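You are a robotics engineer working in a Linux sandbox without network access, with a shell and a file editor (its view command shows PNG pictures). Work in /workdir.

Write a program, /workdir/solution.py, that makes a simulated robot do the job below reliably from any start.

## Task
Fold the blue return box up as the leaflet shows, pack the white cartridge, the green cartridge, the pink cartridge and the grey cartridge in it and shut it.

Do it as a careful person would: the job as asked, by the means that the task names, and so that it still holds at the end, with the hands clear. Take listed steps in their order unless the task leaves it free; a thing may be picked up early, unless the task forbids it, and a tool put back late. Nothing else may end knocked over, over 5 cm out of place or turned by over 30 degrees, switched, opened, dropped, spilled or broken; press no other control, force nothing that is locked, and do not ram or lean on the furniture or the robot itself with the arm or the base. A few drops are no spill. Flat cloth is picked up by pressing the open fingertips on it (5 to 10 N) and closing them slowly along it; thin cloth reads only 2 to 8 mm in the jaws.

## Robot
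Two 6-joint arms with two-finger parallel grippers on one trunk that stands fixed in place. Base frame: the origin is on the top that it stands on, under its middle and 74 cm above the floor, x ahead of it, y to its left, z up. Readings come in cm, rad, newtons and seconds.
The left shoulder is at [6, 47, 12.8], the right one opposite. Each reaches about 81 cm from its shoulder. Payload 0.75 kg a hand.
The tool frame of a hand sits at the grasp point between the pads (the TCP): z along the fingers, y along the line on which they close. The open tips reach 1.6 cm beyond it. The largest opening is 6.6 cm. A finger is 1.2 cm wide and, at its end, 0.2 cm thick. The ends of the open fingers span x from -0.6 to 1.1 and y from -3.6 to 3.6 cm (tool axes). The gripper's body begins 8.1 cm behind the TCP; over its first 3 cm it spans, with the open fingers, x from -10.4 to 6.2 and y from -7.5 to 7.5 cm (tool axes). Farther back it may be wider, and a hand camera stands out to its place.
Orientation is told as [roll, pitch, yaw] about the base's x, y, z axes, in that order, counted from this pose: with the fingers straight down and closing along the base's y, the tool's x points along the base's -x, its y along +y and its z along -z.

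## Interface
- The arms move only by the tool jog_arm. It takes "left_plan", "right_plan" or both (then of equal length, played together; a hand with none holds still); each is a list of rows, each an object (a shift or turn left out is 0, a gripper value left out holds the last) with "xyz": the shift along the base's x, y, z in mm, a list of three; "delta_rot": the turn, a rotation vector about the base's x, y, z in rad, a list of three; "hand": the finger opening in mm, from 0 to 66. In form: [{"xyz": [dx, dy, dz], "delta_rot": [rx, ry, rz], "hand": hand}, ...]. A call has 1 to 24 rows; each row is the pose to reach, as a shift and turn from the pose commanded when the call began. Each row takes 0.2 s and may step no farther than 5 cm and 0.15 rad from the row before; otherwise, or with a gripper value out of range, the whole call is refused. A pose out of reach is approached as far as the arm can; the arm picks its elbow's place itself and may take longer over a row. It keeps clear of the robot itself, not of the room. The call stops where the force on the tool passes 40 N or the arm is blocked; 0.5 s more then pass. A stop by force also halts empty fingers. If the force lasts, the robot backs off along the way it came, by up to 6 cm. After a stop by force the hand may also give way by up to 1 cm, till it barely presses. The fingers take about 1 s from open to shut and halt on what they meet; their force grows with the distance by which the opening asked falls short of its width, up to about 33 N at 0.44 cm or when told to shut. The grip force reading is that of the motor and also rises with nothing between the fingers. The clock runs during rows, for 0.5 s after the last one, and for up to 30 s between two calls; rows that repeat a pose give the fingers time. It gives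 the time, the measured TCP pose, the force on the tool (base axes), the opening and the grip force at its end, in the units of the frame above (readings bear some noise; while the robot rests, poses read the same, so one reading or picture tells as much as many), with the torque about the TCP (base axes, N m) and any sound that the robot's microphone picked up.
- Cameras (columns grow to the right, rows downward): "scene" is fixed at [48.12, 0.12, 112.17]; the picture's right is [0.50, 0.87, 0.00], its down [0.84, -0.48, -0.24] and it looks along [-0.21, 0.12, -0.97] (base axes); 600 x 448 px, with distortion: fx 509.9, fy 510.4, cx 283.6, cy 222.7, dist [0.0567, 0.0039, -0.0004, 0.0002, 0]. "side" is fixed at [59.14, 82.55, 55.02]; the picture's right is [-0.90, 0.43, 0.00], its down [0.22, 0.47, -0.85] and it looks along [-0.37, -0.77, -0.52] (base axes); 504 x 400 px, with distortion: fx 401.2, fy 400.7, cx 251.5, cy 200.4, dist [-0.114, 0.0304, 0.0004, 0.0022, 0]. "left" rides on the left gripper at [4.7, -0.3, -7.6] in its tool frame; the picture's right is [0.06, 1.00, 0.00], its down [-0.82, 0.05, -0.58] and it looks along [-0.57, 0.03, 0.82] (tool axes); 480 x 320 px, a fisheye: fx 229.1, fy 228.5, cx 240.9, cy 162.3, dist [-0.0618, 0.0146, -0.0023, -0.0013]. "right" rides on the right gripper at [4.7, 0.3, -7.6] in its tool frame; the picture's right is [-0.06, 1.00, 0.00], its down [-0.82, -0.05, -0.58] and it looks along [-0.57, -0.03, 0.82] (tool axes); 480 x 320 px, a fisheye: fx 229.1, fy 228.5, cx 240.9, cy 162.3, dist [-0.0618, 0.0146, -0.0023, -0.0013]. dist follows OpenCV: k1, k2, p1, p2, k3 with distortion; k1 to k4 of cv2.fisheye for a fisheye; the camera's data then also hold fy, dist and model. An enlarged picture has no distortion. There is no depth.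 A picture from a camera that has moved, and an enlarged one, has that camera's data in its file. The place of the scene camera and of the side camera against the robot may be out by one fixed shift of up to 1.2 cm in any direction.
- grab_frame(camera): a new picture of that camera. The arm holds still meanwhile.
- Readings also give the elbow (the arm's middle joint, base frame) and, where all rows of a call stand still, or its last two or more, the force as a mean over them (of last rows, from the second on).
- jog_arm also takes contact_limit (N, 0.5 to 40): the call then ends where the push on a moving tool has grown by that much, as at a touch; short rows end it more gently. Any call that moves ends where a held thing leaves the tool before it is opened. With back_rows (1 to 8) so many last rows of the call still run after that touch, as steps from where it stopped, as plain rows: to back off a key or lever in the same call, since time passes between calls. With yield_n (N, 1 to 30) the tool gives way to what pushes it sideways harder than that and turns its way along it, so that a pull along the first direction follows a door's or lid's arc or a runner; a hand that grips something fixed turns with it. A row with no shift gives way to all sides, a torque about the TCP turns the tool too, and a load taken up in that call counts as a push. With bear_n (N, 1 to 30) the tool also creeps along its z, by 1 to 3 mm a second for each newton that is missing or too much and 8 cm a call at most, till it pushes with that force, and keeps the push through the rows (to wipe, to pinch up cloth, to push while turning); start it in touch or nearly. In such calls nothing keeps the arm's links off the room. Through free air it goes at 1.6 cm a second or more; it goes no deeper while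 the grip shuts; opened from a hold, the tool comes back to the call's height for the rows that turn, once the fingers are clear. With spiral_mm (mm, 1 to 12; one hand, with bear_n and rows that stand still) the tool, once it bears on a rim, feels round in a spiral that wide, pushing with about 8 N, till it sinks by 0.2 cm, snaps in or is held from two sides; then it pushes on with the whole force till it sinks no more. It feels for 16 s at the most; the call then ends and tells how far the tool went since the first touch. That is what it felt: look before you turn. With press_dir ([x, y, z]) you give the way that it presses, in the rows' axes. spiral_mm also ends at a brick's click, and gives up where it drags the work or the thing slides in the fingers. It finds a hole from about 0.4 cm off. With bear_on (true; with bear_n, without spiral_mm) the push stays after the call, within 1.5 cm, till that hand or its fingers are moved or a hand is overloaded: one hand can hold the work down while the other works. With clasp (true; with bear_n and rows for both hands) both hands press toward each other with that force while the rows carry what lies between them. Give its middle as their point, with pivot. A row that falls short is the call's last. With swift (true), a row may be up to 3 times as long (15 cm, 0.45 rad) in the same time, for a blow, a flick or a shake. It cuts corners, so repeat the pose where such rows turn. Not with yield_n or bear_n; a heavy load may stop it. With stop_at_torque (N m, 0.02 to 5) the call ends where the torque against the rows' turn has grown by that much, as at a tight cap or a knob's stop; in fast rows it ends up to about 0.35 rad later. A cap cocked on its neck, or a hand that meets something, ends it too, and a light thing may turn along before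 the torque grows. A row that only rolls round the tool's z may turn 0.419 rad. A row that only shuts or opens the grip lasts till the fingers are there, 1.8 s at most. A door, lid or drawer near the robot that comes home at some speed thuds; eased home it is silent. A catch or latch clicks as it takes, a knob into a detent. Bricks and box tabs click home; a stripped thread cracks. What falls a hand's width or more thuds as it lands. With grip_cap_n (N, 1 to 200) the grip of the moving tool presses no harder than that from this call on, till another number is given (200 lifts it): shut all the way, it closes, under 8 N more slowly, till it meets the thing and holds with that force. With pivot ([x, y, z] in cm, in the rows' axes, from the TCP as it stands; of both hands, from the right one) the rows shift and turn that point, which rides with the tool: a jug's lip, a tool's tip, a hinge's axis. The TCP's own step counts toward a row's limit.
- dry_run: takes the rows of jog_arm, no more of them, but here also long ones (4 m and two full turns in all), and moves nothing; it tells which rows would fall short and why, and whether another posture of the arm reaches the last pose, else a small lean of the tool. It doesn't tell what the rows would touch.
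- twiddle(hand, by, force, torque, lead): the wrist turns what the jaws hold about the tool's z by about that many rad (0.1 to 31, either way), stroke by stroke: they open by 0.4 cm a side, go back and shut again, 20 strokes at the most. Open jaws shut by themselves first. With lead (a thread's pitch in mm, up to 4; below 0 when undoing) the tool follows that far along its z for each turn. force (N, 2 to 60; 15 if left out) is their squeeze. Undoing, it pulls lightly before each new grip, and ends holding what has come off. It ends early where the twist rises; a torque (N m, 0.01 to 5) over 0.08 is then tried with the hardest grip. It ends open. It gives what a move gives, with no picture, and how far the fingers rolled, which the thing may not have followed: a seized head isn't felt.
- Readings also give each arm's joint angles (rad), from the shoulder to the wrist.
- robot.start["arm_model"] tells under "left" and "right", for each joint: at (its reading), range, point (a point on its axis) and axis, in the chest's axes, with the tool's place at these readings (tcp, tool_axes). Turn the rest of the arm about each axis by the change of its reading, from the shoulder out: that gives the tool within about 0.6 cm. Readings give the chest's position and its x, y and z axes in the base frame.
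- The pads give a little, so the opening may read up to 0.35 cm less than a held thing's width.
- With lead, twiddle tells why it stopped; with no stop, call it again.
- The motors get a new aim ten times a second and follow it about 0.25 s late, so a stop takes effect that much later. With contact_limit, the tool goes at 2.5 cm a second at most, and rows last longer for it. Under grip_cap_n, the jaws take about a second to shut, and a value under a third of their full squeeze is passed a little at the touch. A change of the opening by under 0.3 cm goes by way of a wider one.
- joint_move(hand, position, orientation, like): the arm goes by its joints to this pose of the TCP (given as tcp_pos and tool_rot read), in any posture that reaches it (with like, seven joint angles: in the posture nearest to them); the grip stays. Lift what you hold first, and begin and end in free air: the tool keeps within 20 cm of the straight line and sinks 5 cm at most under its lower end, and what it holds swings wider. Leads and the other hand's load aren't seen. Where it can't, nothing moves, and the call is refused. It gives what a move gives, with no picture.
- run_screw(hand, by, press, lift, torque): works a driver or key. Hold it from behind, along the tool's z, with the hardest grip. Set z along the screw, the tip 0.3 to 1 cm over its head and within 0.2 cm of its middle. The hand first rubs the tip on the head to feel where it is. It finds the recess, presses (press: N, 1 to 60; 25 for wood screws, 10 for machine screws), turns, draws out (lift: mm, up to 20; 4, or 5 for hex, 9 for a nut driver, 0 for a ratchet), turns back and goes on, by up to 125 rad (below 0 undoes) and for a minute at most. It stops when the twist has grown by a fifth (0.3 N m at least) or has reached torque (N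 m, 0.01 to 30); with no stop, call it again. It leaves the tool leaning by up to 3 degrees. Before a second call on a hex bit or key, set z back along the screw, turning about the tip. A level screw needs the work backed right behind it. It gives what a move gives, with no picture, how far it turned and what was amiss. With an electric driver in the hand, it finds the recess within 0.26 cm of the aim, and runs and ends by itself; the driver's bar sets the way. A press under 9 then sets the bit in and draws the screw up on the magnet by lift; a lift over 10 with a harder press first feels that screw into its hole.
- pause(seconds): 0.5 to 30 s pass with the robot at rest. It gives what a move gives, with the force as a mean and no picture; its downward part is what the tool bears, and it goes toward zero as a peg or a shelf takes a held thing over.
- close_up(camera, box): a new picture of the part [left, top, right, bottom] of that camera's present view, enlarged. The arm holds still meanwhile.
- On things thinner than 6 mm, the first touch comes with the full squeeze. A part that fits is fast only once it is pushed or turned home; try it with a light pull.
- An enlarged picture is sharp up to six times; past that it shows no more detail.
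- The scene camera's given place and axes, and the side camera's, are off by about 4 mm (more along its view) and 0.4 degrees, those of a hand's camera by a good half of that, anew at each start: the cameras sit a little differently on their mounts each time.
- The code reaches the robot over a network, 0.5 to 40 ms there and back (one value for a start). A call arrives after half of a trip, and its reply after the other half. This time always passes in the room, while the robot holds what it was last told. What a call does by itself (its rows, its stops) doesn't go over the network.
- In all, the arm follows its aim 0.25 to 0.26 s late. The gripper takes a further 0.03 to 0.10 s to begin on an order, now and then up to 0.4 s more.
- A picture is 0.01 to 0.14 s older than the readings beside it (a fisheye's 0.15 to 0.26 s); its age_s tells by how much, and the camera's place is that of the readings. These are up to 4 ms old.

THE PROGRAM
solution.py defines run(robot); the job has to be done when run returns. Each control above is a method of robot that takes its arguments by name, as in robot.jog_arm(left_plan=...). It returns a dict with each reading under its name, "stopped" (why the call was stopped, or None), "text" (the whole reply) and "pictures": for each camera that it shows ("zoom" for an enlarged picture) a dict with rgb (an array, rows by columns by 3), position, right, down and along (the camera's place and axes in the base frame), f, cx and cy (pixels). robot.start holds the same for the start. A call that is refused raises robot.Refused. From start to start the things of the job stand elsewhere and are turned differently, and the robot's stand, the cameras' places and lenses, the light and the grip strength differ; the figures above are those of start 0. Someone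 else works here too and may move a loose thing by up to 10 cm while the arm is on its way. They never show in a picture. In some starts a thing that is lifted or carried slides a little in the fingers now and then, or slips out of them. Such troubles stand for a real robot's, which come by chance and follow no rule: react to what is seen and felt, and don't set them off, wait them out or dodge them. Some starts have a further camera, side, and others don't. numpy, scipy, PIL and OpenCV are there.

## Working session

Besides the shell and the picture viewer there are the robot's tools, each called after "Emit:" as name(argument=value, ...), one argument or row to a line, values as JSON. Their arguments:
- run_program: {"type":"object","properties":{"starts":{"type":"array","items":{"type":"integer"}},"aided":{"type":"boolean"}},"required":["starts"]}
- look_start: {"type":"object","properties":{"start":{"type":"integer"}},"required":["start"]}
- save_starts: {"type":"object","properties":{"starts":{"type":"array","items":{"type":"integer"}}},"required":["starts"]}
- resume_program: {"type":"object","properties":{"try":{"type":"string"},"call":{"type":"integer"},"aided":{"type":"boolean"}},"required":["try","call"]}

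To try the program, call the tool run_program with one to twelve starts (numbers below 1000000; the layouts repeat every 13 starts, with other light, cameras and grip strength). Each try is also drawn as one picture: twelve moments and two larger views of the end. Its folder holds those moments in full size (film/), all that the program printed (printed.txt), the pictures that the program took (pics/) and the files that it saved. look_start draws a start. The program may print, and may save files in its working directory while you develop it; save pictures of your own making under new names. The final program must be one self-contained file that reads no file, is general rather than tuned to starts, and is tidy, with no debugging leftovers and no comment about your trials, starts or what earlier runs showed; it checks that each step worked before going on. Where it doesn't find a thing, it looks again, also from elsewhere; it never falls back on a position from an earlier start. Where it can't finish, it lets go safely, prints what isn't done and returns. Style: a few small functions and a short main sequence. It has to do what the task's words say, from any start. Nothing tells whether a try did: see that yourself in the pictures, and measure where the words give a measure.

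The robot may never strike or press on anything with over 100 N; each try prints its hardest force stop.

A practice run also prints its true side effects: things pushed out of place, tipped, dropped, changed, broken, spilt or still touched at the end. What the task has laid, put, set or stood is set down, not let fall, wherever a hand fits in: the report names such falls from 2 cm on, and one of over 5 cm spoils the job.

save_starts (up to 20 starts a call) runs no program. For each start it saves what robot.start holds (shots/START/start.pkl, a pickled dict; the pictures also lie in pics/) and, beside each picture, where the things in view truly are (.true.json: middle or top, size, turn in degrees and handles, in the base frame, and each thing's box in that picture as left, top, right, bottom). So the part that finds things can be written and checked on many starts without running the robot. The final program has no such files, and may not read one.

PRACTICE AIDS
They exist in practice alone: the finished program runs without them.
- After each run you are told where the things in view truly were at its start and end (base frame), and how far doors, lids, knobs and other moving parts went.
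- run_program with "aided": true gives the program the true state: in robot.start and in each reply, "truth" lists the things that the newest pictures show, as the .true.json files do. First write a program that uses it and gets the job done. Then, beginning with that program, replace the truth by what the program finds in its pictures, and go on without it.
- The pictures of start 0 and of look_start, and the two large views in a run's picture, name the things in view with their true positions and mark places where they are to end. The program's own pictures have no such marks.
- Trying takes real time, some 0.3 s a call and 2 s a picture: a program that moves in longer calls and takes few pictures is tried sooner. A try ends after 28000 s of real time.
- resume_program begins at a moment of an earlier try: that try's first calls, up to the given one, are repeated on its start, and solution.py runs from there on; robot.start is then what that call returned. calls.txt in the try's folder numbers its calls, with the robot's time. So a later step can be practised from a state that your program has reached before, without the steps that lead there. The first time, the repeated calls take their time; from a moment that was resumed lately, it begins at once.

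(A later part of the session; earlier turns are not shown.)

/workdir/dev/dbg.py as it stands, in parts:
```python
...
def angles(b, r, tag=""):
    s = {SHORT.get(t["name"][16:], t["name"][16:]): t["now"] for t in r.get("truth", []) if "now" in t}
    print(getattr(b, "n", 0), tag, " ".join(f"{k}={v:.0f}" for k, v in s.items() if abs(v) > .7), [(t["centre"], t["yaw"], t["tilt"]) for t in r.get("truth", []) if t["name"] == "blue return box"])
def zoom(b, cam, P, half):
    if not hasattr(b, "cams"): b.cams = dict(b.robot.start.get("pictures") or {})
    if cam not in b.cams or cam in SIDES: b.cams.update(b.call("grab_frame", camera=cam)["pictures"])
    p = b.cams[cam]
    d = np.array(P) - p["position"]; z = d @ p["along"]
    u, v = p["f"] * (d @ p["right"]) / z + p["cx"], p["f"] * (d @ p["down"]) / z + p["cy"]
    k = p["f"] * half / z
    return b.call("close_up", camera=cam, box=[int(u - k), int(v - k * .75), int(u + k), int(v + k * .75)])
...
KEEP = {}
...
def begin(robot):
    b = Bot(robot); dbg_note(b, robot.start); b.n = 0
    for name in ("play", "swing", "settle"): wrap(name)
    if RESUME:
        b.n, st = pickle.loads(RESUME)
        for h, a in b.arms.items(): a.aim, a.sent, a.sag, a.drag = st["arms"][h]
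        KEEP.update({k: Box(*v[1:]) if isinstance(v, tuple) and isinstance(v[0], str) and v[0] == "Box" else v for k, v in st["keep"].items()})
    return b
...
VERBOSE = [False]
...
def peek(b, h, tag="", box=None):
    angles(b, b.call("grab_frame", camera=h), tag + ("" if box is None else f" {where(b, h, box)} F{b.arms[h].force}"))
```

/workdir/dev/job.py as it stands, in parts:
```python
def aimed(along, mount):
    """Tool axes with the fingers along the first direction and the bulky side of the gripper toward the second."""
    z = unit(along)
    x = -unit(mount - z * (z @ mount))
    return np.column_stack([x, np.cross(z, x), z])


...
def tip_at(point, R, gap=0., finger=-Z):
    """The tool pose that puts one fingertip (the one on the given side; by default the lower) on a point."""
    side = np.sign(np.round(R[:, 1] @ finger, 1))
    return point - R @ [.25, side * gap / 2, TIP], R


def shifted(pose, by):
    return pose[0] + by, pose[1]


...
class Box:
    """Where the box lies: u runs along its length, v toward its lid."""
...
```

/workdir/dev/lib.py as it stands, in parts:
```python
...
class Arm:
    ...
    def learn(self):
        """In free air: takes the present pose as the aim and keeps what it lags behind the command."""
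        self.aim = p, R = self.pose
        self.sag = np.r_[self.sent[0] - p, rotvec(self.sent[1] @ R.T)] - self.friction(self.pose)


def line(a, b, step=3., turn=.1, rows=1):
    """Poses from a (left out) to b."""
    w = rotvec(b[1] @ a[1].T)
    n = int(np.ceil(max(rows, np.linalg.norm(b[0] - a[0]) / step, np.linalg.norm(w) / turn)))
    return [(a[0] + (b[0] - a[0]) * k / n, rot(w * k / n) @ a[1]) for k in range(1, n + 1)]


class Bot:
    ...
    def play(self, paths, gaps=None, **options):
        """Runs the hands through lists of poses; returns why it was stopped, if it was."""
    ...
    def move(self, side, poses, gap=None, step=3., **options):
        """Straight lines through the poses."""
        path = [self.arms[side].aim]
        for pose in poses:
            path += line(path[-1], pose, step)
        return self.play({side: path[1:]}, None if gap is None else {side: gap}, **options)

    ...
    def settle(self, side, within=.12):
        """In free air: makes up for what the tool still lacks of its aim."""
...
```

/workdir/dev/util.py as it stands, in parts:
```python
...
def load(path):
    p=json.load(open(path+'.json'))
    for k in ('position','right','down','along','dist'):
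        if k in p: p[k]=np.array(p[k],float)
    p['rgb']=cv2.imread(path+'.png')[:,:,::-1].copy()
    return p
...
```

```bash
cd /workdir/dev; cat lib.py job.py
```

```text
import numpy as np
import cv2
from scipy.optimize import least_squares
from scipy.spatial.transform import Rotation

X, Y, Z = np.eye(3)
SIDES = ("left", "right")
SHOULDER = {"left": np.array([6, 47, 12.8]), "right": np.array([6, -47, 12.8])}
UPPER_ARM, FOREARM, WRIST = 30.6, 30.0, 20.0
TIP = 1.6
OPEN = 6.6


def unit(v):
    return np.asarray(v, float) / np.linalg.norm(v)


def rot(v):
    return Rotation.from_rotvec(v).as_matrix()


def rotvec(R):
    return Rotation.from_matrix(R).as_rotvec()


def frame(z, y):
    """Tool axes with the fingers along z, closing as nearly along y as they can."""
    z = unit(z)
    y = unit(y - z * (z @ y))
    return np.column_stack([np.cross(y, z), y, z])


def heavy_joints(side, p, R):
    """Angles of waist, shoulder and elbow at a tool pose, and the tool's twist for a turn of each."""
    d = p - WRIST * R[:, 2] - SHOULDER[side]
    out = unit([d[0], d[1], 0])
    far = min(np.linalg.norm(d), UPPER_ARM + FOREARM - .01)
    lift = np.arctan2(d[2], d @ out) + np.arccos((UPPER_ARM**2 + far**2 - FOREARM**2) / (2 * UPPER_ARM * far))
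    bend = np.arccos((UPPER_ARM**2 + FOREARM**2 - far**2) / (2 * UPPER_ARM * FOREARM))
    elbow = SHOULDER[side] + UPPER_ARM * (np.cos(lift) * out + np.sin(lift) * Z)
    axis = np.cross(out, Z)
    twists = [np.r_[np.cross(a, p - c), a] for a, c in ((Z, SHOULDER[side]), (axis, SHOULDER[side]), (axis, elbow))]
    return np.array([np.arctan2(d[1], d[0]), lift, bend]), np.array(twists).T


def posture(side, p, R, raised):
    """Joint angles at a tool pose, with the wrist bent up (raised) or down."""
    (waist, lift, bend), _ = heavy_joints(side, p, R)
    out = np.array([np.cos(waist), np.sin(waist), 0])
    along = -np.cos(lift + bend) * out - np.sin(lift + bend) * Z
    across = np.cross(Z, out)
    below = np.cross(across, along)
    way = -1 if raised else 1
    pitch = way * np.arccos(R[:, 2] @ along)
    swivel = np.arctan2(way * R[:, 2] @ across, way * R[:, 2] @ below)
    x = rot(along * swivel) @ rot(across * pitch) @ below
    roll = np.arctan2(np.cross(x, R[:, 0]) @ R[:, 2], x @ R[:, 0])
    s = 1 if side == "right" else -1
    return [s * waist, np.pi / 2 - lift - .1974, 0, np.pi - bend + .1974, s * swivel, pitch, s * roll]


class Arm:
    """One arm's aim, with an allowance for the sag and the friction of its soft joints."""

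    def __init__(self, side, reading):
        self.side = side
        self.read(reading)
        self.aim = self.sent = self.pose
        self.sag, self.drag = np.zeros(6), np.zeros(3)

    def read(self, reading):
        rpy = reading[self.side + "_tool_rot"]
        self.pose = np.array(reading[self.side + "_tcp_pos"]), Rotation.from_euler("xyz", rpy).as_matrix() @ np.diag([-1., 1, -1])
        self.force = np.array(reading[self.side + "_ft_force"])
        self.gap = reading[self.side + "_finger_gap"]

    def friction(self, pose):
        reach = np.linalg.norm((pose[0] - 10 * pose[1][:, 2] - SHOULDER[self.side])[:2])
        return heavy_joints(self.side, *pose)[1] @ (self.drag * [.0035, .00033 * reach, .007])

    def command(self, p, R):
        """The pose to ask for so that the tool gets from its last aim to this one."""
        turn = heavy_joints(self.side, p, R)[0] - heavy_joints(self.side, *self.aim)[0]
        self.drag = np.clip(self.drag + turn / .002, -1, 1)
        self.aim = p, R
        extra = self.sag + self.friction(self.aim)
        return p + extra[:3], rot(extra[3:]) @ R

    def learn(self):
        """In free air: takes the present pose as the aim and keeps what it lags behind the command."""
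        self.aim = p, R = self.pose
        self.sag = np.r_[self.sent[0] - p, rotvec(self.sent[1] @ R.T)] - self.friction(self.pose)


def line(a, b, step=3., turn=.1, rows=1):
    """Poses from a (left out) to b."""
    w = rotvec(b[1] @ a[1].T)
    n = int(np.ceil(max(rows, np.linalg.norm(b[0] - a[0]) / step, np.linalg.norm(w) / turn)))
    return [(a[0] + (b[0] - a[0]) * k / n, rot(w * k / n) @ a[1]) for k in range(1, n + 1)]


class Bot:
    def __init__(self, robot):
        self.robot = robot
        self.arms = {side: Arm(side, robot.start) for side in SIDES}
        self.last = robot.start

    def call(self, name, **args):
        reply = getattr(self.robot, name)(**args)
        if "left_tcp_pos" in reply:
            self.last = reply
            for arm in self.arms.values():
                arm.read(reply)
        return reply

    def play(self, paths, gaps=None, **options):
        """Runs the hands through lists of poses; returns why it was stopped, if it was."""
        count = max(map(len, paths.values()))
        for first in range(0, count, 24):
            plans, ends = {}, {}
            for side, path in paths.items():
                arm, rows = self.arms[side], []
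                before = arm.sent
                for k in range(first, min(first + 24, count)):
                    p, R = arm.command(*path[min(k, len(path) - 1)])
                    d, w = p - before[0], rotvec(R @ before[1].T)
                    share = min(1, 4.9 / (np.linalg.norm(d) + 1e-9), .148 / (np.linalg.norm(w) + 1e-9))
                    before = before[0] + share * d, rot(share * w) @ before[1]
                    rows.append({"xyz": (10 * (before[0] - arm.sent[0])).tolist(), "delta_rot": rotvec(before[1] @ arm.sent[1].T).tolist()})
                    if side in (gaps or {}):
                        rows[-1]["hand"] = 10. * np.broadcast_to(gaps[side], count)[k]
                plans[side + "_plan"], ends[side] = rows, before
            stopped = self.call("jog_arm", **plans, **options)["stopped"]
            for side in paths:
                arm = self.arms[side]
                arm.sent = ends[side]
                if stopped:
                    arm.sent = arm.aim = arm.pose
            if stopped:
                return stopped

    def move(self, side, poses, gap=None, step=3., **options):
        """Straight lines through the poses."""
        path = [self.arms[side].aim]
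        for pose in poses:
            path += line(path[-1], pose, step)
        return self.play({side: path[1:]}, None if gap is None else {side: gap}, **options)

    def swing(self, side, pose, raised=False):
        """By the joints, through free air."""
        arm, (p, R) = self.arms[side], pose
        rpy = Rotation.from_matrix(R @ np.diag([-1., 1, -1])).as_euler("xyz")
        before = heavy_joints(side, *arm.aim)[0]
        self.call("joint_move", hand=side, position=p.tolist(), orientation=rpy.tolist(), like=posture(side, p, R, raised))
        arm.sent, arm.drag = pose, np.sign(heavy_joints(side, p, R)[0] - before)
        arm.learn()

    def settle(self, side, within=.12):
        """In free air: makes up for what the tool still lacks of its aim."""
        arm = self.arms[side]
        goal = arm.aim
        for _ in range(4):
            arm.learn()
            if np.linalg.norm(goal[0] - arm.pose[0]) < within or "out of reach" in self.last["text"]:
                break
            self.play({side: [goal] * 2})
        else:
            arm.learn()


def aimed(along, mount):
    """Tool axes with the fingers along the first direction and the bulky side of the gripper toward the second."""
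    z = unit(along)
    x = -unit(mount - z * (z @ mount))
    return np.column_stack([x, np.cross(z, x), z])


def slope(toward, degrees):
    """The direction that dips by so many degrees below a level one."""
    return np.cos(np.radians(degrees)) * toward - np.sin(np.radians(degrees)) * Z


def tip_at(point, R, gap=0., finger=-Z):
    """The tool pose that puts one fingertip (the one on the given side; by default the lower) on a point."""
    side = np.sign(np.round(R[:, 1] @ finger, 1))
    return point - R @ [.25, side * gap / 2, TIP], R


def shifted(pose, by):
    return pose[0] + by, pose[1]


def touch(bot, side, pose, depth):
    """Lowers the tool to about the pose until it rests on something, and presses on by depth."""
    arm = bot.arms[side]
    bot.move(side, [shifted(pose, 1. * Z)], step=.8)
    lag = arm.pose[0][2] - arm.aim[0][2]
    for _ in range(9):
        bot.move(side, [shifted(arm.aim, -.3 * Z)])
        held = arm.pose[0][2] - arm.aim[0][2] - lag
        if held > .22:
            if held < depth - .05:
                bot.move(side, [shifted(arm.aim, (held - depth) * Z)])
            return arm.pose[0][2] - pose[0][2]


class Box:
    """Where the box lies: u runs along its length, v toward its lid."""

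    def __init__(self, x, y, yaw, z=0.):
        self.R, self.origin, self.yaw = rot(Z * yaw), np.array([x, y, z], float), yaw
        self.U, self.V = self.R[:, 0], self.R[:, 1]

    def __call__(self, u, v, z):
        return self.origin + self.R @ [u, v, z]


def seen_by_hand(bot, side, box, flat):
    """The box in the readings of one arm, from its camera's picture of the panels that lie flat."""
    pic, tcp = bot.call("grab_frame", camera=side)["pictures"][side], bot.arms[side].pose[0]

    def world(x):
        Q = rot(x[3:]).T
        return Q @ box.R, Q @ (box.origin - tcp - x[:3]) + tcp
    x, count = fit_outline([pic], world, np.zeros(6), *outline_points(flat, .3), (30, 20, 10, 5, 3), np.array([.5, .5, .3, .1, .1, .1]))
    print("  look", side, x[:3], np.degrees(x[3:]), count)
    return Box(*(box.origin - x[:3])[:2], box.yaw, box.origin[2] - x[2])
```

```bash
cd /workdir/dev; cat model.py dbg.py mk.sh
```

```text
CARD = 0.3
def box_panels():
    """name -> (parent, point on the crease, direction away from the crease, outline), all in the flat blank."""
    notch = [(1.1, -13.03), (.78, -12.25), (0, -11.93), (-.78, -12.25), (-1.1, -13.03)]
    def mirrored(half): return half + [(-u, v) for u, v in reversed(half)]
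    panels = {
        "base": (None, (0, 0), (1, 0), mirrored([(10.8, -6.65), (10.8, 6.65)])),
        "front": ("base", (0, -6.65), (0, -1), [(-10.6, -13.03), (-10.6, -6.65), (10.6, -6.65), (10.6, -13.03)] + notch),
        "back": ("base", (0, 6.65), (0, 1), mirrored([(10.6, 6.65), (10.6, 13.03)])),
        "lid": ("back", (0, 13.03), (0, 1), mirrored([(9.85, 13.03), (9.85, 26.05)])),
        "tuck": ("lid", (0, 26.0), (0, 1), mirrored([(9.45, 26.), (9.4, 30.), (8.85, 31.25), (7.5, 31.8)]))}
    ear = [(10.47, 7.), (16.45, 7.), (16.83, 7.35), (16.83, 11.2), (14.37, 12.56), (10.47, 12.84)]
    wing = [(9.73, 13.27), (10.7, 13.4), (11.6, 13.8), (12.95, 15.), (14.15, 16.8), (15.2, 18.8), (15.2, 23.5), (9.73, 25.4)]
    for s, k in ((1, "+"), (-1, "-")):
        for name, parent, u, outline in (
                ("outer", "base", 10.8, [(10.8, -6.83), (17.2, -6.83), (17.2, 6.83), (10.8, 6.83)]),
                ("top", "outer" + k, 17.13, [(17.13, -6.4), (17.77, -6.4), (17.77, 6.4), (17.13, 6.4)]),
                ("inner", "top" + k, 17.77, [(17.77, -6.4), (24.05, -6.1), (24.05, 6.1), (17.77, 6.4)]),
                ("back ear", "back", 10.47, ear),
                ("front ear", "front", 10.47, [(u, -v) for u, v in ear]),
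                ("wing", "lid", 9.73, wing)):
            panels[name + k] = (parent, (s * u, 0), (s, 0), [(s * a, b) for a, b in outline])
    return panels
PANELS = box_panels()
def panel_frames(angles):
    """name -> (R, t) that takes a point of the flat blank to its place in the box's frame (angles in degrees)."""
    out = {"base": (np.eye(3), np.zeros(3))}
    for name, (parent, at, away, _) in PANELS.items():
        if parent:
            R, t = out[parent]; c = np.array([*at, CARD / 2])
            Q = rot(np.cross([*away, 0], Z) * np.radians(angles.get(name, 0)))
            out[name] = (R @ Q, t + R @ (c - Q @ c))
    return out
def project(pic, X):
    d = np.asarray(X, float) - pic["position"]
    x, y, z = d @ pic["right"], d @ pic["down"], d @ pic["along"]
    if pic.get("model") == "fisheye":
        r = np.hypot(x, y) + 1e-9; t = np.arctan2(r, z); k = pic["dist"]
        t = t * (1 + k[0] * t**2 + k[1] * t**4 + k[2] * t**6 + k[3] * t**8)
        a, b = x / r * t, y / r * t
    else:
        z = np.maximum(z, 1e-3); a, b = x / z, y / z
        if "dist" in pic:
            k1, k2, p1, p2, k3 = pic["dist"]; r2 = a * a + b * b; s = 1 + r2 * (k1 + r2 * (k2 + r2 * k3))
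            a, b = a * s + 2 * p1 * a * b + p2 * (r2 + 2 * a * a), b * s + p1 * (r2 + 2 * b * b) + 2 * p2 * a * b
    return np.stack([pic["f"] * a + pic["cx"], pic.get("fy", pic["f"]) * b + pic["cy"]], -1)
def sample(img, uv):
    uv = np.asarray(uv, np.float32); flat = uv.reshape(-1, uv.shape[-2], 2) if uv.ndim > 2 else uv[None]
    out = cv2.remap(img, flat[..., 0], flat[..., 1], cv2.INTER_LINEAR)
    return out.reshape(uv.shape[:-1] + img.shape[2:])
def blueness(rgb):
    rgb = rgb.astype(np.float32)
    return (rgb[..., 2] - rgb[..., 0]) / (rgb[..., 2] + rgb[..., 0] + 12)
def place(pose):
    x, y, a = pose
    return rot(Z * a), np.array([x, y, 0.])
def outline_points(names, spacing=.5):
    """Points on the free edges of the flat blank's panels and their outward normals."""
    polys = {n: np.array(p[3], np.float32) for n, p in PANELS.items()}
    P, N = [], []
    for n in names:
        poly = polys[n]; sign = np.sign(cv2.contourArea(poly, True))
        for a, b in zip(poly, np.roll(poly, -1, 0)):
            L = np.linalg.norm(b - a); out = sign * np.array([b[1] - a[1], a[0] - b[0]]) / L
            for t in (np.arange(max(1, int(L / spacing))) + .5) / max(1, int(L / spacing)):
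                p = a + t * (b - a)
                if all(cv2.pointPolygonTest(o, tuple(map(float, p + .6 * out)), False) < 0 for o in polys.values()):
                    P.append([*p, CARD]); N.append([*out, 0])
    return np.array(P), np.array(N)
def find_edges(pic, X, N, reach):
    """Where the blue ends on the table, searched across the projected points: pixels, normals, which were found."""
    uv = project(pic, X); t = project(pic, X + .05 * np.cross(Z, N)) - uv
    n = np.stack([t[:, 1], -t[:, 0]], 1); n /= np.linalg.norm(n, axis=1, keepdims=True) + 1e-9
    n *= np.sign(((project(pic, X + .05 * N) - uv) * n).sum(1))[:, None]
    s = np.arange(-reach - 3, reach + 3.01, .5)
    line = sample(pic["rgb"].astype(np.float32), uv[:, None] + s[None, :, None] * n[:, None])
    blue = blueness(line); diff = line[..., 2] - line[..., 0]; bright = line[..., 0]
    step = (blue[:, :-12] > .22) & (blue[:, 12:] < .1) & (bright[:, 12:] > bright[:, :-12] + 10)
    drop = (diff[:, 4:-8] - diff[:, 8:-4]) * step * (1 - .3 * np.abs(s[6:-6]) / reach)
    k = drop.argmax(1); i = np.arange(len(k)); found = drop[i, k] > 8
    w = np.maximum(drop - .5 * drop[i, k][:, None], 0) * (np.abs(np.arange(drop.shape[1]) - k[:, None]) < 5)
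    at = (w * s[6:-6]).sum(1) / (w.sum(1) + 1e-9)
    return uv + at[:, None] * n, n, found
def fit_outline(pics, world, x0, P, N, reaches, prior=None):
    """Adjusts x so that the outline, placed by world(x) -> (R, t), lies on the blue's edge."""
    x = np.array(x0, float); share = 0
    for reach in reaches:
        R, t = world(x); seen = [find_edges(p, P @ R.T + t, N @ R.T, reach) for p in pics]
        def res(y):
            R, t = world(y)
            r = [((project(p, P[ok] @ R.T + t) - e[ok]) * n[ok]).sum(1) for p, (e, n, ok) in zip(pics, seen)]
            return np.concatenate(r + ([] if prior is None else [(y - x0) / prior]))
        if sum(ok.sum() for _, _, ok in seen) < 12: return x, 0
        sol = least_squares(res, x, loss="cauchy", f_scale=max(.7, reach / 6), max_nfev=15); x = sol.x
        share = (np.abs(sol.fun) < 1.2).sum()
    return x, share
def find_blank(pic):
    """The flat blank's (x, y, yaw) from a picture of the whole table."""
    cell = .5; xs = np.arange(-30, 75, cell); ys = np.arange(-60, 60, cell)
    grid = np.stack([*np.meshgrid(xs, ys, indexing="ij"), np.full((len(xs), len(ys)), CARD)], -1)
    rgb = sample(pic["rgb"], project(pic, grid)); blue = blueness(rgb)
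    top = np.where(blue > .25, 1, np.where(rgb[..., 0] > 90, -1, -.1)).astype(np.float32)
    best = (-1e9,)
    for yaw in np.radians(np.arange(0, 360, 4)):
        mask = np.zeros((141, 141), np.float32)
        for *_, poly in PANELS.values():
            cv2.fillPoly(mask, [np.round((np.array(poly) @ rot(Z * yaw)[:2, :2].T / cell + 70)[:, ::-1]).astype(np.int32)], 1)
        score = cv2.matchTemplate(top, 2 * mask - cv2.dilate(mask, np.ones((9, 9))), cv2.TM_CCORR)
        i, j = np.unravel_index(score.argmax(), score.shape)
        best = max(best, (score[i, j] / mask.sum(), xs[i + 70], ys[j + 70], yaw))
    return fit_outline([pic], place, best[1:], *outline_points(PANELS), (8, 4, 3)) + (best[0],)
import pickle
np.set_printoptions(precision=2, suppress=True, linewidth=200)
rv = rot
_call = Bot.call
def dbg_call(s, name, **kw):
    r = _call(s, name, **kw); s.n = getattr(s, "n", 0) + 1
    dbg_note(s, r)
    if r.get("stopped"): print("STOP", s.n, r["stopped"])
    for l in r.get("text", "").split("\n"):
        if "reach" in l or "short" in l or "sound" in l or "heard" in l: print("  !", s.n, l[:200])
    return r
def dbg_note(s, r):
    if not hasattr(s, "truth"): s.truth = {}
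    for t in r.get("truth") or []: s.truth[t["name"].replace("blue return box ", "").replace("blue return ", "")] = t
Bot.call = dbg_call
def show(b, h, tag=""):
    a = b.arms[h]
    print(getattr(b, "n", 0), tag, h, "p", a.pose[0], "err", a.pose[0] - a.aim[0], "F", a.force, "gap", a.gap, "t", round(b.last["t"]))
def tipped(tip, R, off=(0, 0, 1.6)):
    return np.array(tip, float) - R @ np.array(off, float), R
def boxframe(b):
    t = b.truth["box"]; c = np.array(t["centre"]); c[2] = 0; a = np.radians(t["yaw"])
    U = np.array([np.cos(a), np.sin(a), 0]); V = np.cross(Z, U)
    return (lambda u, v, z: c + u * U + v * V + z * Z), U, V
SHORT = {"front wall": "F", "back wall": "B", "left outer wall": "o-", "left wall top": "t-", "left inner wall": "i-", "right outer wall": "o+", "right wall top": "t+", "right inner wall": "i+",
         "left front ear": "fe-", "right front ear": "fe+", "left back ear": "be-", "right back ear": "be+"}
def angles(b, r, tag=""):
    s = {SHORT.get(t["name"][16:], t["name"][16:]): t["now"] for t in r.get("truth", []) if "now" in t}
    print(getattr(b, "n", 0), tag, " ".join(f"{k}={v:.0f}" for k, v in s.items() if abs(v) > .7), [(t["centre"], t["yaw"], t["tilt"]) for t in r.get("truth", []) if t["name"] == "blue return box"])
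def zoom(b, cam, P, half):
    if not hasattr(b, "cams"): b.cams = dict(b.robot.start.get("pictures") or {})
    if cam not in b.cams or cam in SIDES: b.cams.update(b.call("grab_frame", camera=cam)["pictures"])
    p = b.cams[cam]
    d = np.array(P) - p["position"]; z = d @ p["along"]
    u, v = p["f"] * (d @ p["right"]) / z + p["cx"], p["f"] * (d @ p["down"]) / z + p["cy"]
    k = p["f"] * half / z
    return b.call("close_up", camera=cam, box=[int(u - k), int(v - k * .75), int(u + k), int(v + k * .75)])
STATES = {}
KEEP = {}
def snap(s):
    STATES[s.n] = {"arms": {h: (a.aim, a.sent, a.sag.copy(), a.drag.copy()) for h, a in s.arms.items()}, "keep": {k: (("Box", *v.origin[:2], v.yaw, v.origin[2]) if isinstance(v, Box) else v) for k, v in KEEP.items()}}
    pickle.dump(STATES, open("state.pkl", "wb"))
def wrap(name):
    f = getattr(Bot, name)
    def g(s, *a, **k):
        r = f(s, *a, **k); snap(s); return r
    setattr(Bot, name, g)
def begin(robot):
    b = Bot(robot); dbg_note(b, robot.start); b.n = 0
    for name in ("play", "swing", "settle"): wrap(name)
    if RESUME:
        b.n, st = pickle.loads(RESUME)
        for h, a in b.arms.items(): a.aim, a.sent, a.sag, a.drag = st["arms"][h]
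        KEEP.update({k: Box(*v[1:]) if isinstance(v, tuple) and isinstance(v[0], str) and v[0] == "Box" else v for k, v in st["keep"].items()})
    return b
_play = Bot.play
VERBOSE = [False]
def dbg_play(s, paths, gaps=None, **kw):
    r = _play(s, paths, gaps, **kw)
    if VERBOSE[0]:
        for h in paths:
            a = s.arms[h]; print("   ", s.n, h[0], "err", a.pose[0] - paths[h][-1][0], np.degrees(rotvec(a.pose[1] @ paths[h][-1][1].T)).round(1), "drag", a.drag, "sag", a.sag[:3], "F", a.force)
    return r
Bot.play = dbg_play
def true_box(b):
    angles(b, b.call("grab_frame", camera="scene")); t = b.truth["box"]
    return Box(*t["centre"][:2], np.radians(t["yaw"]))
def where(b, h, box, finger=-Z):
    p, R = b.arms[h].pose
    return ((p + R @ [.25, np.sign(np.round(R[:, 1] @ finger, 1)) * b.arms[h].gap / 2, 1.6] - box.origin) @ box.R).round(2)
def peek(b, h, tag="", box=None):
    angles(b, b.call("grab_frame", camera=h), tag + ("" if box is None else f" {where(b, h, box)} F{b.arms[h].force}"))
#!/bin/bash
# [R=run:call] mk.sh a b ...
cd /workdir/dev; cat lib.py $(for a in "$@"; do echo $a.py; done) > ../solution.py
if grep -q "def begin" ../solution.py; then python3 - <<'P' >> ../solution.py
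import os,glob,pickle
r=os.environ.get('R')
if r:
    run,call=r.split(':'); d=glob.glob(f'/workdir/runs/{run}_*')[0]; S=pickle.load(open(d+'/state.pkl','rb')); k=max(k for k in S if k<=int(call))
    print('RESUME =',pickle.dumps((int(call),S[k])))
else: print('RESUME = None')
P
fi
python3 -m py_compile ../solution.py
```

```bash
cd /workdir/dev; cat e14.py; echo ------; cat e15.py; echo -----; cat ik.py; echo ----; cat k1.py; cat m.py
```

```text
def run(robot):
    b = begin(robot); box = true_box(b); U, V = box.U, box.V
    L, h = "left", "right"
    R = aimed(slope(U, 65), Z)
    b.swing(h, tip_at(box(0, 0, 15), R))
    b.move(h, [tip_at(box(0, 0, 3), R)], gap=6.6); b.settle(h)
    print(touch(b, h, tip_at(box(0, 0, .3), R), .8), b.arms[h].force)
    R = aimed(slope(Y, 65), Z)
    b.move(h, [(tip_at(np.array([27, -15, 0]), R)[0] * [1, 1, 0] + b.arms[h].aim[0] * Z, R)], step=.7)
    b.move(h, [shifted(b.arms[h].aim, 6 * Z)]); box = true_box(b); U, V = box.U, box.V
    R = aimed(slope(U, 42), Z)
    b.swing(h, tip_at(box(-8.5, -4, 10), R), True)
    b.move(h, [tip_at(box(-8.5, -4, 3), R)], gap=3.5); b.settle(h)
    print(touch(b, h, tip_at(box(-8.5, -4, .7), R), .8), b.arms[h].force)
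    box = true_box(b); U, V = box.U, box.V
    R = aimed(slope(-U, 33), V)
    T = lambda u, v, z, g=6.6: tip_at(box(u, v, z), R, g)
    v = 9.4
    b.swing(L, T(18, v, 14), True)
    b.move(L, [T(18, v, 3)], gap=6.6); b.settle(L)
    box = seen_by_hand(b, L, box, PANELS)
    print(touch(b, L, T(17.6, v, .25), .35), where(b, L, box), b.arms[L].force)
    b.move(L, [shifted(b.arms[L].aim, -1.2 * U)], step=.3); print(where(b, L, box), b.arms[L].force)
    b.play({L: [b.arms[L].aim] * 6}, {L: np.linspace(5.5, .3, 6)}); peek(b, L, "closed", box)
    b.move(L, [shifted(b.arms[L].aim, -1.5 * U + 2.2 * Z)], step=.4); peek(b, L, "more", box)
    b.move(L, [shifted(b.arms[L].aim, 5 * U + .5 * Z)], step=1); peek(b, L, "off", box)
    b.move(L, [T(19, v, 3)], gap=6.6); b.settle(L)
    KEEP["box"] = box = seen_by_hand(b, L, box, [n for n in PANELS if n != "back ear+"])
    b.move(L, [T(18, v, 2)], gap=6.6); true_box(b)
------
def run(robot):
    b = begin(robot); box = KEEP["box"]; L, h = "left", "right"
    box = Box(*box.origin[:2], np.radians(92), box.origin[2]); U, V = box.U, box.V
    def fork(theta, u, e=37, r=4.2):
        t = np.radians(theta); z = slope(-U, e); up = unit(Z - z * z[2])
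        return tip_at(box(u, 6.65 + r * np.cos(t), .15 + r * np.sin(t)), aimed(z, np.cos(t) * V + np.sin(t) * up))
    R = fork(0, 0)[1]; T = lambda u, z, g: tip_at(box(u, 10.4, z), R, g)
    b.move(L, [T(18.5, 1.1, 2.6)], gap=2.6)
    b.move(L, [T(15, 1.1, 2.6)], step=.8); peek(b, L, "in", box)
    b.move(L, [T(14.5, 1.3, 1.5)] * 2, gap=1.5)
    b.move(L, [T(11.5, .55, 1.5)], step=.6); peek(b, L, "root", box)
    b.move(L, [T(11.2, 1.7, 1.5)], step=.4); peek(b, L, "up", box)
    b.move(L, [T(9.2, 2., 1.5)], step=.5); peek(b, L, "on", box)
    b.move(L, [fork(t, 9.2) for t in range(45, 91, 5)], step=1); peek(b, L, "90", box)
    b.move(L, [fork(t, 9.2) for t in range(95, 121, 5)], step=1); peek(b, L, "120", box); angles(b, zoom(b, "side", box(0, 0, 5), 26))
    b.move(h, [shifted(b.arms[h].aim, 2 * Z - 1 * U), shifted(b.arms[h].aim, 4 * Z - 14 * U)]); peek(b, L, "left", box)
    b.move(L, [fork(t, 9.2, 37 + (t - 120) * .15) for t in range(125, 161, 5)], gap=.8, step=1); peek(b, L, "160", box); angles(b, zoom(b, "side", box(0, 0, 5), 26))
    b.move(L, [fork(t, 9.2, 37 + max(0, t - 120) * .15) for t in range(155, 79, -5)], gap=2.5, step=1); peek(b, L, "back", box)
    b.move(L, [fork(80, 19)]); peek(b, L, "out", box); angles(b, zoom(b, "side", box(0, 0, 5), 26))
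-----
exec(open('/workdir/dev/lib.py').read())
np.set_printoptions(precision=2, suppress=True, linewidth=200)
LIM=np.array([[-3.054,3.054],[-1.815,1.2217],[.035,3.107],[-3.054,3.054],[-1.8326,2.199],[-3.054,3.054]])
def ik(side,p,R,flip=False):
    """joint angles as the robot reads them (6)"""
    (az,lift,bend),_=heavy_joints(side,p,R)
    s=1 if side=='right' else -1
    el=lift+bend-np.pi          # forearm elevation
    out=np.array([np.cos(az),np.sin(az),0]); n=np.cross(Z,out)
    f=np.cos(el)*out+np.sin(el)*Z; dn=np.cross(n,f)   # dn: below the forearm
    z=R[:,2]
    q5=np.arccos(np.clip(z@f,-1,1)); q4=np.arctan2(z@n,z@dn)
    if flip: q5=-q5; q4=q4-np.pi*np.sign(q4)
    Q=rot(f*q4); n2=Q@n; x0=rot(n2*q5)@Q@dn
    q6=np.arctan2(np.cross(x0,R[:,0])@z,x0@R[:,0])
    return np.array([s*az,np.pi/2-lift-.1974,np.pi-bend+.1974,s*q4,q5,s*q6])
def far(side,p,R): return np.linalg.norm(p-WRIST*R[:,2]-SHOULDER[side])
def track(side,path,flip):
    qs=[ik(side,*path[0],flip)]
    for P in path[1:]:
        c=[ik(side,*P,f) for f in (False,True)]
        for q in c: q[[3,5]]+=2*np.pi*np.round((qs[-1]-q)[[3,5]]/2/np.pi)
        qs.append(min(c,key=lambda q:np.abs(q-qs[-1]).sum()))
    return np.array(qs)
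def report(side,path,tag=''):
    d=[far(side,*P) for P in path]
    s=f'{tag} reach {min(d):.0f}..{max(d):.0f}'
    for flip in (False,True):
        q=track(side,path,flip); bad=((q<LIM[:,0]+.1)|(q>LIM[:,1]-.1)).any(0)
        s+=f" | {'BAD'+str(np.nonzero(bad)[0]) if bad.any() else 'ok'} q4 {q[:,3].min():.1f}..{q[:,3].max():.1f} q5 {q[:,4].min():.2f}..{q[:,4].max():.2f} q6 {q[:,5].min():.1f}..{q[:,5].max():.1f}"
    print(s)
def box(x,y,yaw):
    a=np.radians(yaw); U=np.array([np.cos(a),np.sin(a),0]); V=np.cross(Z,U); c=np.array([x,y,0.])
    return (lambda u,v,z:c+u*U+v*V+z*Z),U,V
if __name__=='__main__':
    P=lambda rpy:Rotation.from_euler('xyz',rpy).as_matrix()@np.diag([-1.,1,-1])
    print(ik('left',np.array([21.03,-1.19,2.23]),P([-0.002,-0.403,-1.546])),[1.218,0.44,1.726,0.225,0.604,-0.49])
    print(ik('right',np.array([34.69,-21.96,13.87]),P([-0.675,0.012,-3.054])),[0.401,-0.021,2.058,0.773,1.009,3.056])
    print(ik('right',np.array([39.57,-46.96,20.44]),P([0,0.012,0.003])),[0.0,-0.066,1.73,0.0,1.492,-0.003])
    print(ik('left',np.array([32.72,41.5,31.62]),P([0.002,0.007,0.0])),[0.204,-0.243,1.536,0.0,1.857,0.204])
----
exec(open('/workdir/dev/ik.py').read().split("if __name__")[0])
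def fork(B,U,V,s,w,e=32):
    """s: side of u, w: +1 back wall, -1 front"""
    e=np.radians(e); z=-s*U*np.cos(e)-Z*np.sin(e); up=unit(Z-z*(z@Z)); path=[]
    def R(t):
        mount=np.cos(t)*w*V+np.sin(t)*up; return np.column_stack([-mount,np.cross(z,-mount),z])
    path.append((B(s*18.5,w*9.6,0)+3.3*up-1.6*z,R(0)))
    for t in np.radians(np.arange(0,171,10)):
        path.append((B(s*12.5,w*(6.65+4.5*np.cos(t)),.15+4.5*np.sin(t))-1.6*z,R(t)))
    return path
for c in [(27,-6,90),(28,-2,90),(27,-6,100),(27,-6,110),(27,-2,100)]:
    print(c)
    for w in (1,-1): report('right',fork(*box(*c),-1,w),'  R w%+d'%w)
for c in [(27,-12,90),(27,-12,80),(27,-12,70)]:
    print(c)
    for w in (1,-1): report('left',fork(*box(*c),1,w),'  L w%+d'%w)
#!/usr/bin/env python3
# m.py [run-prefix|last] cols size pattern...   -> view/a.png
import sys,glob,os,cv2
sys.path.insert(0,'/workdir/dev')
from util import mont
r=sys.argv[1]
d=sorted(glob.glob('/workdir/runs/*'),key=lambda s:int(os.path.basename(s).split('_')[0]))[-1] if r=='last' else glob.glob(f'/workdir/runs/{r}_*')[0]
cols,size=int(sys.argv[2]),int(sys.argv[3])
fs=[]
for p in sys.argv[4:]:
    fs+=sorted(glob.glob(f'{d}/{p}.png' if '/' in p else f'{d}/pics/{p}.png'))
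cv2.imwrite(os.environ.get('O','/workdir/view/a.png'),mont([cv2.imread(f) for f in fs],cols,size or None,[os.path.basename(f)[:-4] for f in fs]))
print(d,len(fs))
```

View /workdir/start0/pics/000_scene.png

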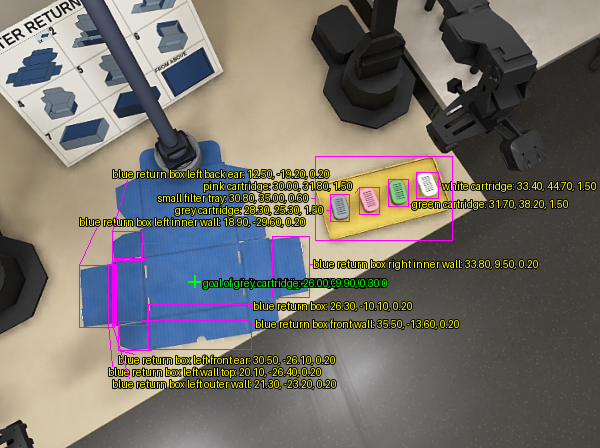

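View /workdir/start0/pics/000_side.png

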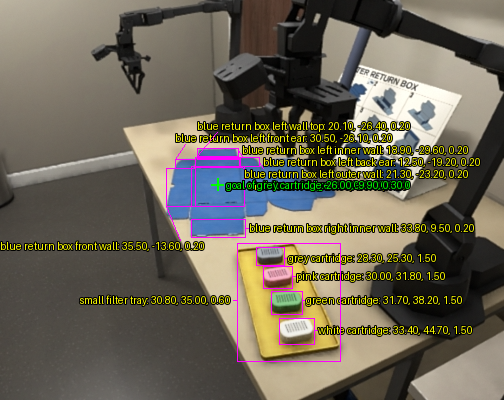

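```bash
cd /workdir/dev
python3 - <<'P'
import json,glob
for s in range(13):
    t=json.load(open(glob.glob(f'/workdir/shots/{s}/pics/*scene*.true.json')[0]))
    t=t if isinstance(t,list) else t.get('things',t)
    out=[]
    for a in t:
        n=a['name']
        if 'cartridge' in n and 'goal' not in n or 'tray' in n or n=='blue return box':
            c=a.get('centre') or a.get('top'); out.append(f"{n.split()[0][:2] if 'tray' not in n else 'TR'}({c[0]:.0f},{c[1]:.0f},{a.get('yaw',0):.0f})")
    print(s,' '.join(out))
P
cat > e16.py <<'E'
def ear_grip(box, wall, theta, lift=0.):
    t, e, g = np.radians([theta, 3 + 39 * np.cos(np.radians(theta)), 20])
    out = np.cos(t) * wall * box.V + np.sin(t) * Z
    ear = np.cos(e) * box.U + np.sin(e) * (np.cos(t) * Z - np.sin(t) * wall * box.V)
    return box(10.47, wall * 6.65, .15 + lift) + 3.8 * out + 3. * ear, aimed(-np.cos(g) * ear - np.sin(g) * out, out)
def run(robot):
    b = begin(robot); box = KEEP["box"]; L, h = "left", "right"
    box = Box(*box.origin[:2], np.radians(92), box.origin[2]); U, V = box.U, box.V
    G = ear_grip(box, 1, 0); R = G[1]; tip = G[0] + 1.6 * R[:, 2]
    T = lambda du, z, g: tip_at(tip * [1, 1, 0] + du * U + (z + box.origin[2]) * Z, R, g)
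    b.move(L, [T(7, .9, 4)], gap=4); b.settle(L); peek(b, L, "pre", box)
    b.move(L, [T(.6, .8, 4)], step=.8); peek(b, L, "in", box)
    b.play({L: line(b.arms[L].aim, G, rows=6) + [G] * 3}, {L: np.r_[np.linspace(3.4, 0, 6), 0, 0, 0]}); peek(b, L, "shut", box); print(b.arms[L].gap)
    b.move(h, [shifted(b.arms[h].aim, 2 * Z - 1 * U), shifted(b.arms[h].aim, 5 * Z - 18 * U)]); peek(b, L, "free", box)
    VERBOSE[0] = True
    for a in range(0, 175, 35):
        b.play({L: [ear_grip(box, 1, t, min(1.2, t / 15)) for t in range(a + 5, a + 36, 5)]}); angles(b, zoom(b, "side", box(0, 0, 5), 26), f"{a + 35} gap {b.arms[L].gap}"); b.arms[L].learn()
    b.play({L: [ear_grip(box, 1, t, .8) for t in range(170, 84, -5)]}); peek(b, L, "back", box)
    b.play({L: [b.arms[L].aim] * 3}, {L: 3}); peek(b, L, "open", box)
    b.move(L, [shifted(b.arms[L].aim, 7 * U + 2 * Z)]); angles(b, zoom(b, "side", box(0, 0, 5), 26))
E
R=021:52 ./mk.sh model job dbg e16
```

```text
0 bl(26,-10,69) wh(33,45,168) gr(32,38,162) pi(30,32,168) gr(28,25,162) TR(31,35,165)
1 bl(24,-6,91) wh(13,25,-71) gr(19,27,-77) pi(26,29,-71) gr(32,30,-77) TR(22,28,-74)
2 bl(23,-7,80) wh(34,45,-175) gr(34,38,179) pi(34,31,-175) gr(35,24,179) TR(34,35,-178)
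3 bl(26,-6,63) wh(30,45,-153) gr(32,39,-159) pi(35,33,-153) gr(38,27,-159) TR(34,36,-156)
4 bl(24,-2,71) wh(18,35,-85) gr(24,35,-91) pi(31,35,-85) gr(38,36,-91) TR(28,35,-88)
5 bl(24,-4,99) wh(30,26,16) gr(28,32,10) pi(27,39,16) gr(25,45,10) TR(28,36,13)
6 bl(27,-2,98) wh(37,40,115) gr(31,38,109) pi(24,35,115) gr(18,33,109) TR(28,37,112)
7 bl(26,-8,114) wh(30,45,151) gr(27,40,145) pi(23,34,151) gr(20,28,145) TR(25,37,148)
8 bl(26,-9,93) wh(3,22,-58) gr(9,25,-64) pi(15,28,-58) gr(21,32,-64) TR(12,26,-61)
9 bl(26,-6,64) wh(30,46,166) gr(28,40,160) pi(27,34,166) gr(25,27,160) TR(28,37,163)
10 bl(28,-6,124) wh(22,26,-39) gr(26,31,-45) pi(31,36,-39) gr(35,41,-45) TR(29,34,-42)
11 bl(25,-9,115) wh(13,33,-82) gr(20,34,-88) pi(26,34,-82) gr(33,35,-88) TR(23,34,-85)
12 bl(24,-3,84) wh(25,32,99) gr(19,32,93) pi(12,31,99) gr(5,30,93)
```

Emit:
resume_program(
  try="runs/021_start1",
  call=52,
  aided=true,
)

```text
start 1: the program ran to its end; ended at 81 s after 27 calls; force stops 0; side effects: none; picture: runs/024_start1/film.png
truly, at the start (base frame, cm): blue return box middle [24.1, -5.6, 0.2], turned 91.0 degrees; white cartridge middle [12.6, 25.0, 1.5], turned -71.0 degrees; blue return box inside top [23.7, -5.6, 0.3], turned 91.0 degrees; green cartridge middle [19.0, 26.8, 1.5], turned -77.0 degrees; pink cartridge middle [25.5, 28.7, 1.5], turned -71.0 degrees; grey cartridge middle [31.9, 30.5, 1.5], turned -77.0 degrees; blue return box left inner wall middle [24.7, -26.5, 0.2], turned to 0.0 degrees (shut 90.0, open 0.0); small filter tray middle [22.3, 27.8, 0.6], turned -74.0 degrees; blue return box left wall top middle [24.6, -23.0, 0.2], turned to 0.0 degrees (shut 90.0, open 0.0); blue return box left front ear middle [34.1, -18.8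, 0.2], turned to -0.0 degrees (shut 90.0, open 0.0); blue return box left outer wall middle [24.5, -19.6, 0.2], turned to 0.0 degrees (shut 90.0, open 0.0); blue return box right inner wall middle [23.6, 15.4, 0.2], turned to 0.0 degrees (shut 90.0, open 0.0); blue return box left back ear middle [14.8, -19.3, 0.2], turned to 0.0 degrees (shut 90.0, open 0.0); blue return box right wall top middle [23.7, 11.9, 0.2], turned to 0.0 degrees (shut 90.0, open 0.0); blue return box right front ear middle [33.5, 8.2, 0.2], turned to -0.0 degrees (shut 90.0, open 0.0)
truly, at the end (base frame, cm): blue return box middle [25.6, -15.0, 6.1], turned 90.0 degrees; white cartridge middle [12.6, 25.0, 1.5], turned -71.0 degrees; blue return box inside top [25.3, -15.0, 5.9], turned 90.0 degrees; green cartridge middle [19.0, 26.8, 1.5], turned -77.0 degrees; pink cartridge middle [25.5, 28.7, 1.5], turned -71.0 degrees; grey cartridge middle [31.9, 30.5, 1.5], turned -77.0 degrees; blue return box right inner wall middle [25.2, 6.0, 6.2], turned to 1.1 degrees (shut 90.0, open 0.0); blue return box right wall top middle [25.4, 2.5, 6.1], turned to 1.1 degrees (shut 90.0, open 0.0); blue return box left inner wall middle [25.6, -35.9, 6.3], turned to 1.3 degrees (shut 90.0, open 0.0); blue return box right back ear middle [19.5, -1.5, 0.4], turned to 2.6 degrees (shut 90.0, open 0.0); blue return box right outer wall middle [25.5, -1.0, 6.1], turned to 0.8 degrees (shut 90.0, open 0.0); blue return box left wall top middle [25.7, -32.4, 6.2], turned to 1.3 degrees (shut 90.0, open 0.0); blue return box left outer wall middle [25.7, -29.0, 6.2], turned to 0.8 degrees (shut 90.0, open 0.0); blue return box right lid wing middle [9.6, -3.0, 0.3], turned to -0.2 degrees (shut 90.0,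 open 0.0); blue return box left front ear middle [30.1, -28.4, 14.8], turned to 0.9 degrees (shut 90.0, open 0.0); blue return box right front ear middle [29.8, -1.4, 14.8], turned to 1.0 degrees (shut 90.0, open 0.0)
truly, parts that move: blue return box left inner wall turns from 90 (shut) to 0 (open) degrees: 0 at the start, 0 to 2.5 on the way, 1.3 at the end; blue return box left wall top turns from 90 (shut) to 0 (open) degrees: 0 at the start, 0 to 2.6 on the way, 1.3 at the end; blue return box left front ear turns from 90 (shut) to 0 (open) degrees: -0 at the start, -0 to 0.9 on the way, 0.9 at the end; blue return box left outer wall turns from 90 (shut) to 0 (open) degrees: 0 at the start, 0 to 3.2 on the way, 0.8 at the end; blue return box right inner wall turns from 90 (shut) to 0 (open) degrees: 0 at the start, 0 to 6.5 on the way, 1.1 at the end; blue return box left back ear turns from 90 (shut) to 0 (open) degrees: 0 at the start, -16.4 to 0 on the way, -16.4 at the end; blue return box right wall top turns from 90 (shut) to 0 (open) degrees: 0 at the start, 0 to 14.4 on the way, 1.1 at the end; blue return box right front ear turns from 90 (shut) to 0 (open) degrees: -0 at the start, -0 to 1 on the way, 1 at the end
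56 pre [18.58  9.87  0.86] F[  0.2 -11.3  -6.1] be+=18 [([27.0, -13.8, 0.2], 92.0, 0)]
  ! 57 left hand out of reach, approached as far as the arm can: row 6 (row 6: the arm would meet the robot's body; short by 0.9 cm and 0.0 rad)
58 in [15.2   9.8   1.05] F[-0.2 11.6  3.8] be+=26 [([27.0, -13.8, 0.2], 92.0, 0)]
60 shut [14.33  9.8   1.88] F[  1.  -10.8   5. ] be+=37 [([27.0, -13.8, 0.2], 92.0, 0)]
0.22
62 free [14.37  9.77  1.88] F[-1.1 -6.7  7.6] be+=37 [([27.0, -13.8, 0.2], 92.0, 0)]
    63 l err [-0.36  3.02  0.31] [-0.2 -1.8 -1.7] drag [ 1. -1. -1.] sag [ 0.04 -0.29  1.19] F [-3.8 -3.9  2.2]
65 35 gap 0.37 be+=39 B=16 [([27.8, -12.6, 0.5], 93.0, 3)]
    66 l err [ 0.17 -0.06  0.3 ] [-0.5 -0.5  0.4] drag [ 1. -1. -1.] sag [ 0.42 -3.31  0.78] F [ 0.8 -5.6  6.5]
67 70 gap 0.35 be+=34 B=57 [([30.1, -13.1, 0.2], 109.0, 0)]
    68 l err [-0.04 -0.09 -0.09] [0.4 0.7 0.4] drag [-1.    1.   -0.99] sag [ 0.25 -3.25  0.49] F [ 3.5 -7.  -6.7]
69 105 gap 0.21 be+=20 o+=-4 B=104 [([30.4, -12.6, 0.4], 119.0, 1)]
    70 l err [ 0.15  0.09 -0.24] [0.1 1.5 0.9] drag [1.   0.27 1.  ] sag [ 0.29 -3.15  0.57] F [-1.8  4.  -3.3]
71 140 gap 0.19 be+=-18 be-=-2 [([29.8, -14.8, 0.2], 106.0, 0)]
    72 l err [-0.35 -0.39  0.98] [-1.7 -2.3 -1.9] drag [ 1. -1.  1.] sag [ 0.13 -3.24  0.82] F [-9.5 10.  10. ]
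73 175 gap 0.58 be+=-22 be-=-16 [([30.4, -15.3, 0.2], 106.0, 0)]
    74 l err [0.18 0.06 0.12] [0.3 3.1 1.8] drag [ 1.   -0.52  1.  ] sag [ 0.48 -2.84 -0.16] F [-7.9  5.6 10.4]
75 back [12.1   6.56  4.09] F[-7.9  5.6 10.4] be+=3 o+=2 t+=14 i+=6 fe-=1 B=90 [([25.5, -17.2, 6.7], 89.0, 23)]
    76 l err [0.13 0.1  0.05] [0.6 3.1 1.6] drag [ 1.   -0.52  1.  ] sag [ 0.48 -2.84 -0.16] F [-0.5  1.1 -0.2]
77 open [12.15  6.61  4.01] F[-0.5  1.1 -0.2] be+=3 i-=2 o+=1 t-=3 t+=1 i+=1 fe-=1 o-=3 B=70 [([27.6, -15.0, 3.8], 88.0, 32)]
    78 l err [ 0.2   0.13 -1.21] [1.8 3.1 2.1] drag [ 1.  1. -1.] sag [ 0.48 -2.84 -0.16] F [ 3.8 -9.9 -7.2]
79  i+=1 t+=1 i-=1 be+=3 o+=1 t-=1 o-=1 fe-=1 fe+=1 [([25.6, -15.0, 6.1], 90.0, 63)]
```

```bash
cd /workdir; dev/m.py last 3 420 '*zoom*'; grep -n "57" runs/024_start1/calls.txt | head -5; ls runs/024_start1/pics | tail -30 | tr '\n' ' '
```

```text
/workdir/runs/024_start1 6
57:57 58.6 s jog_arm
067_left.json 067_left.png 070_left.json 070_left.png 072_left.json 072_left.png 074_left.json 074_left.png 077_side.json 077_side.png 078_zoom.json 078_zoom.png 080_zoom.json 080_zoom.png 082_zoom.json 082_zoom.png 085_zoom.json 085_zoom.png 087_zoom.json 087_zoom.png 090_left.json 090_left.png 092_left.json 092_left.png 094_zoom.json 094_zoom.png 
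```

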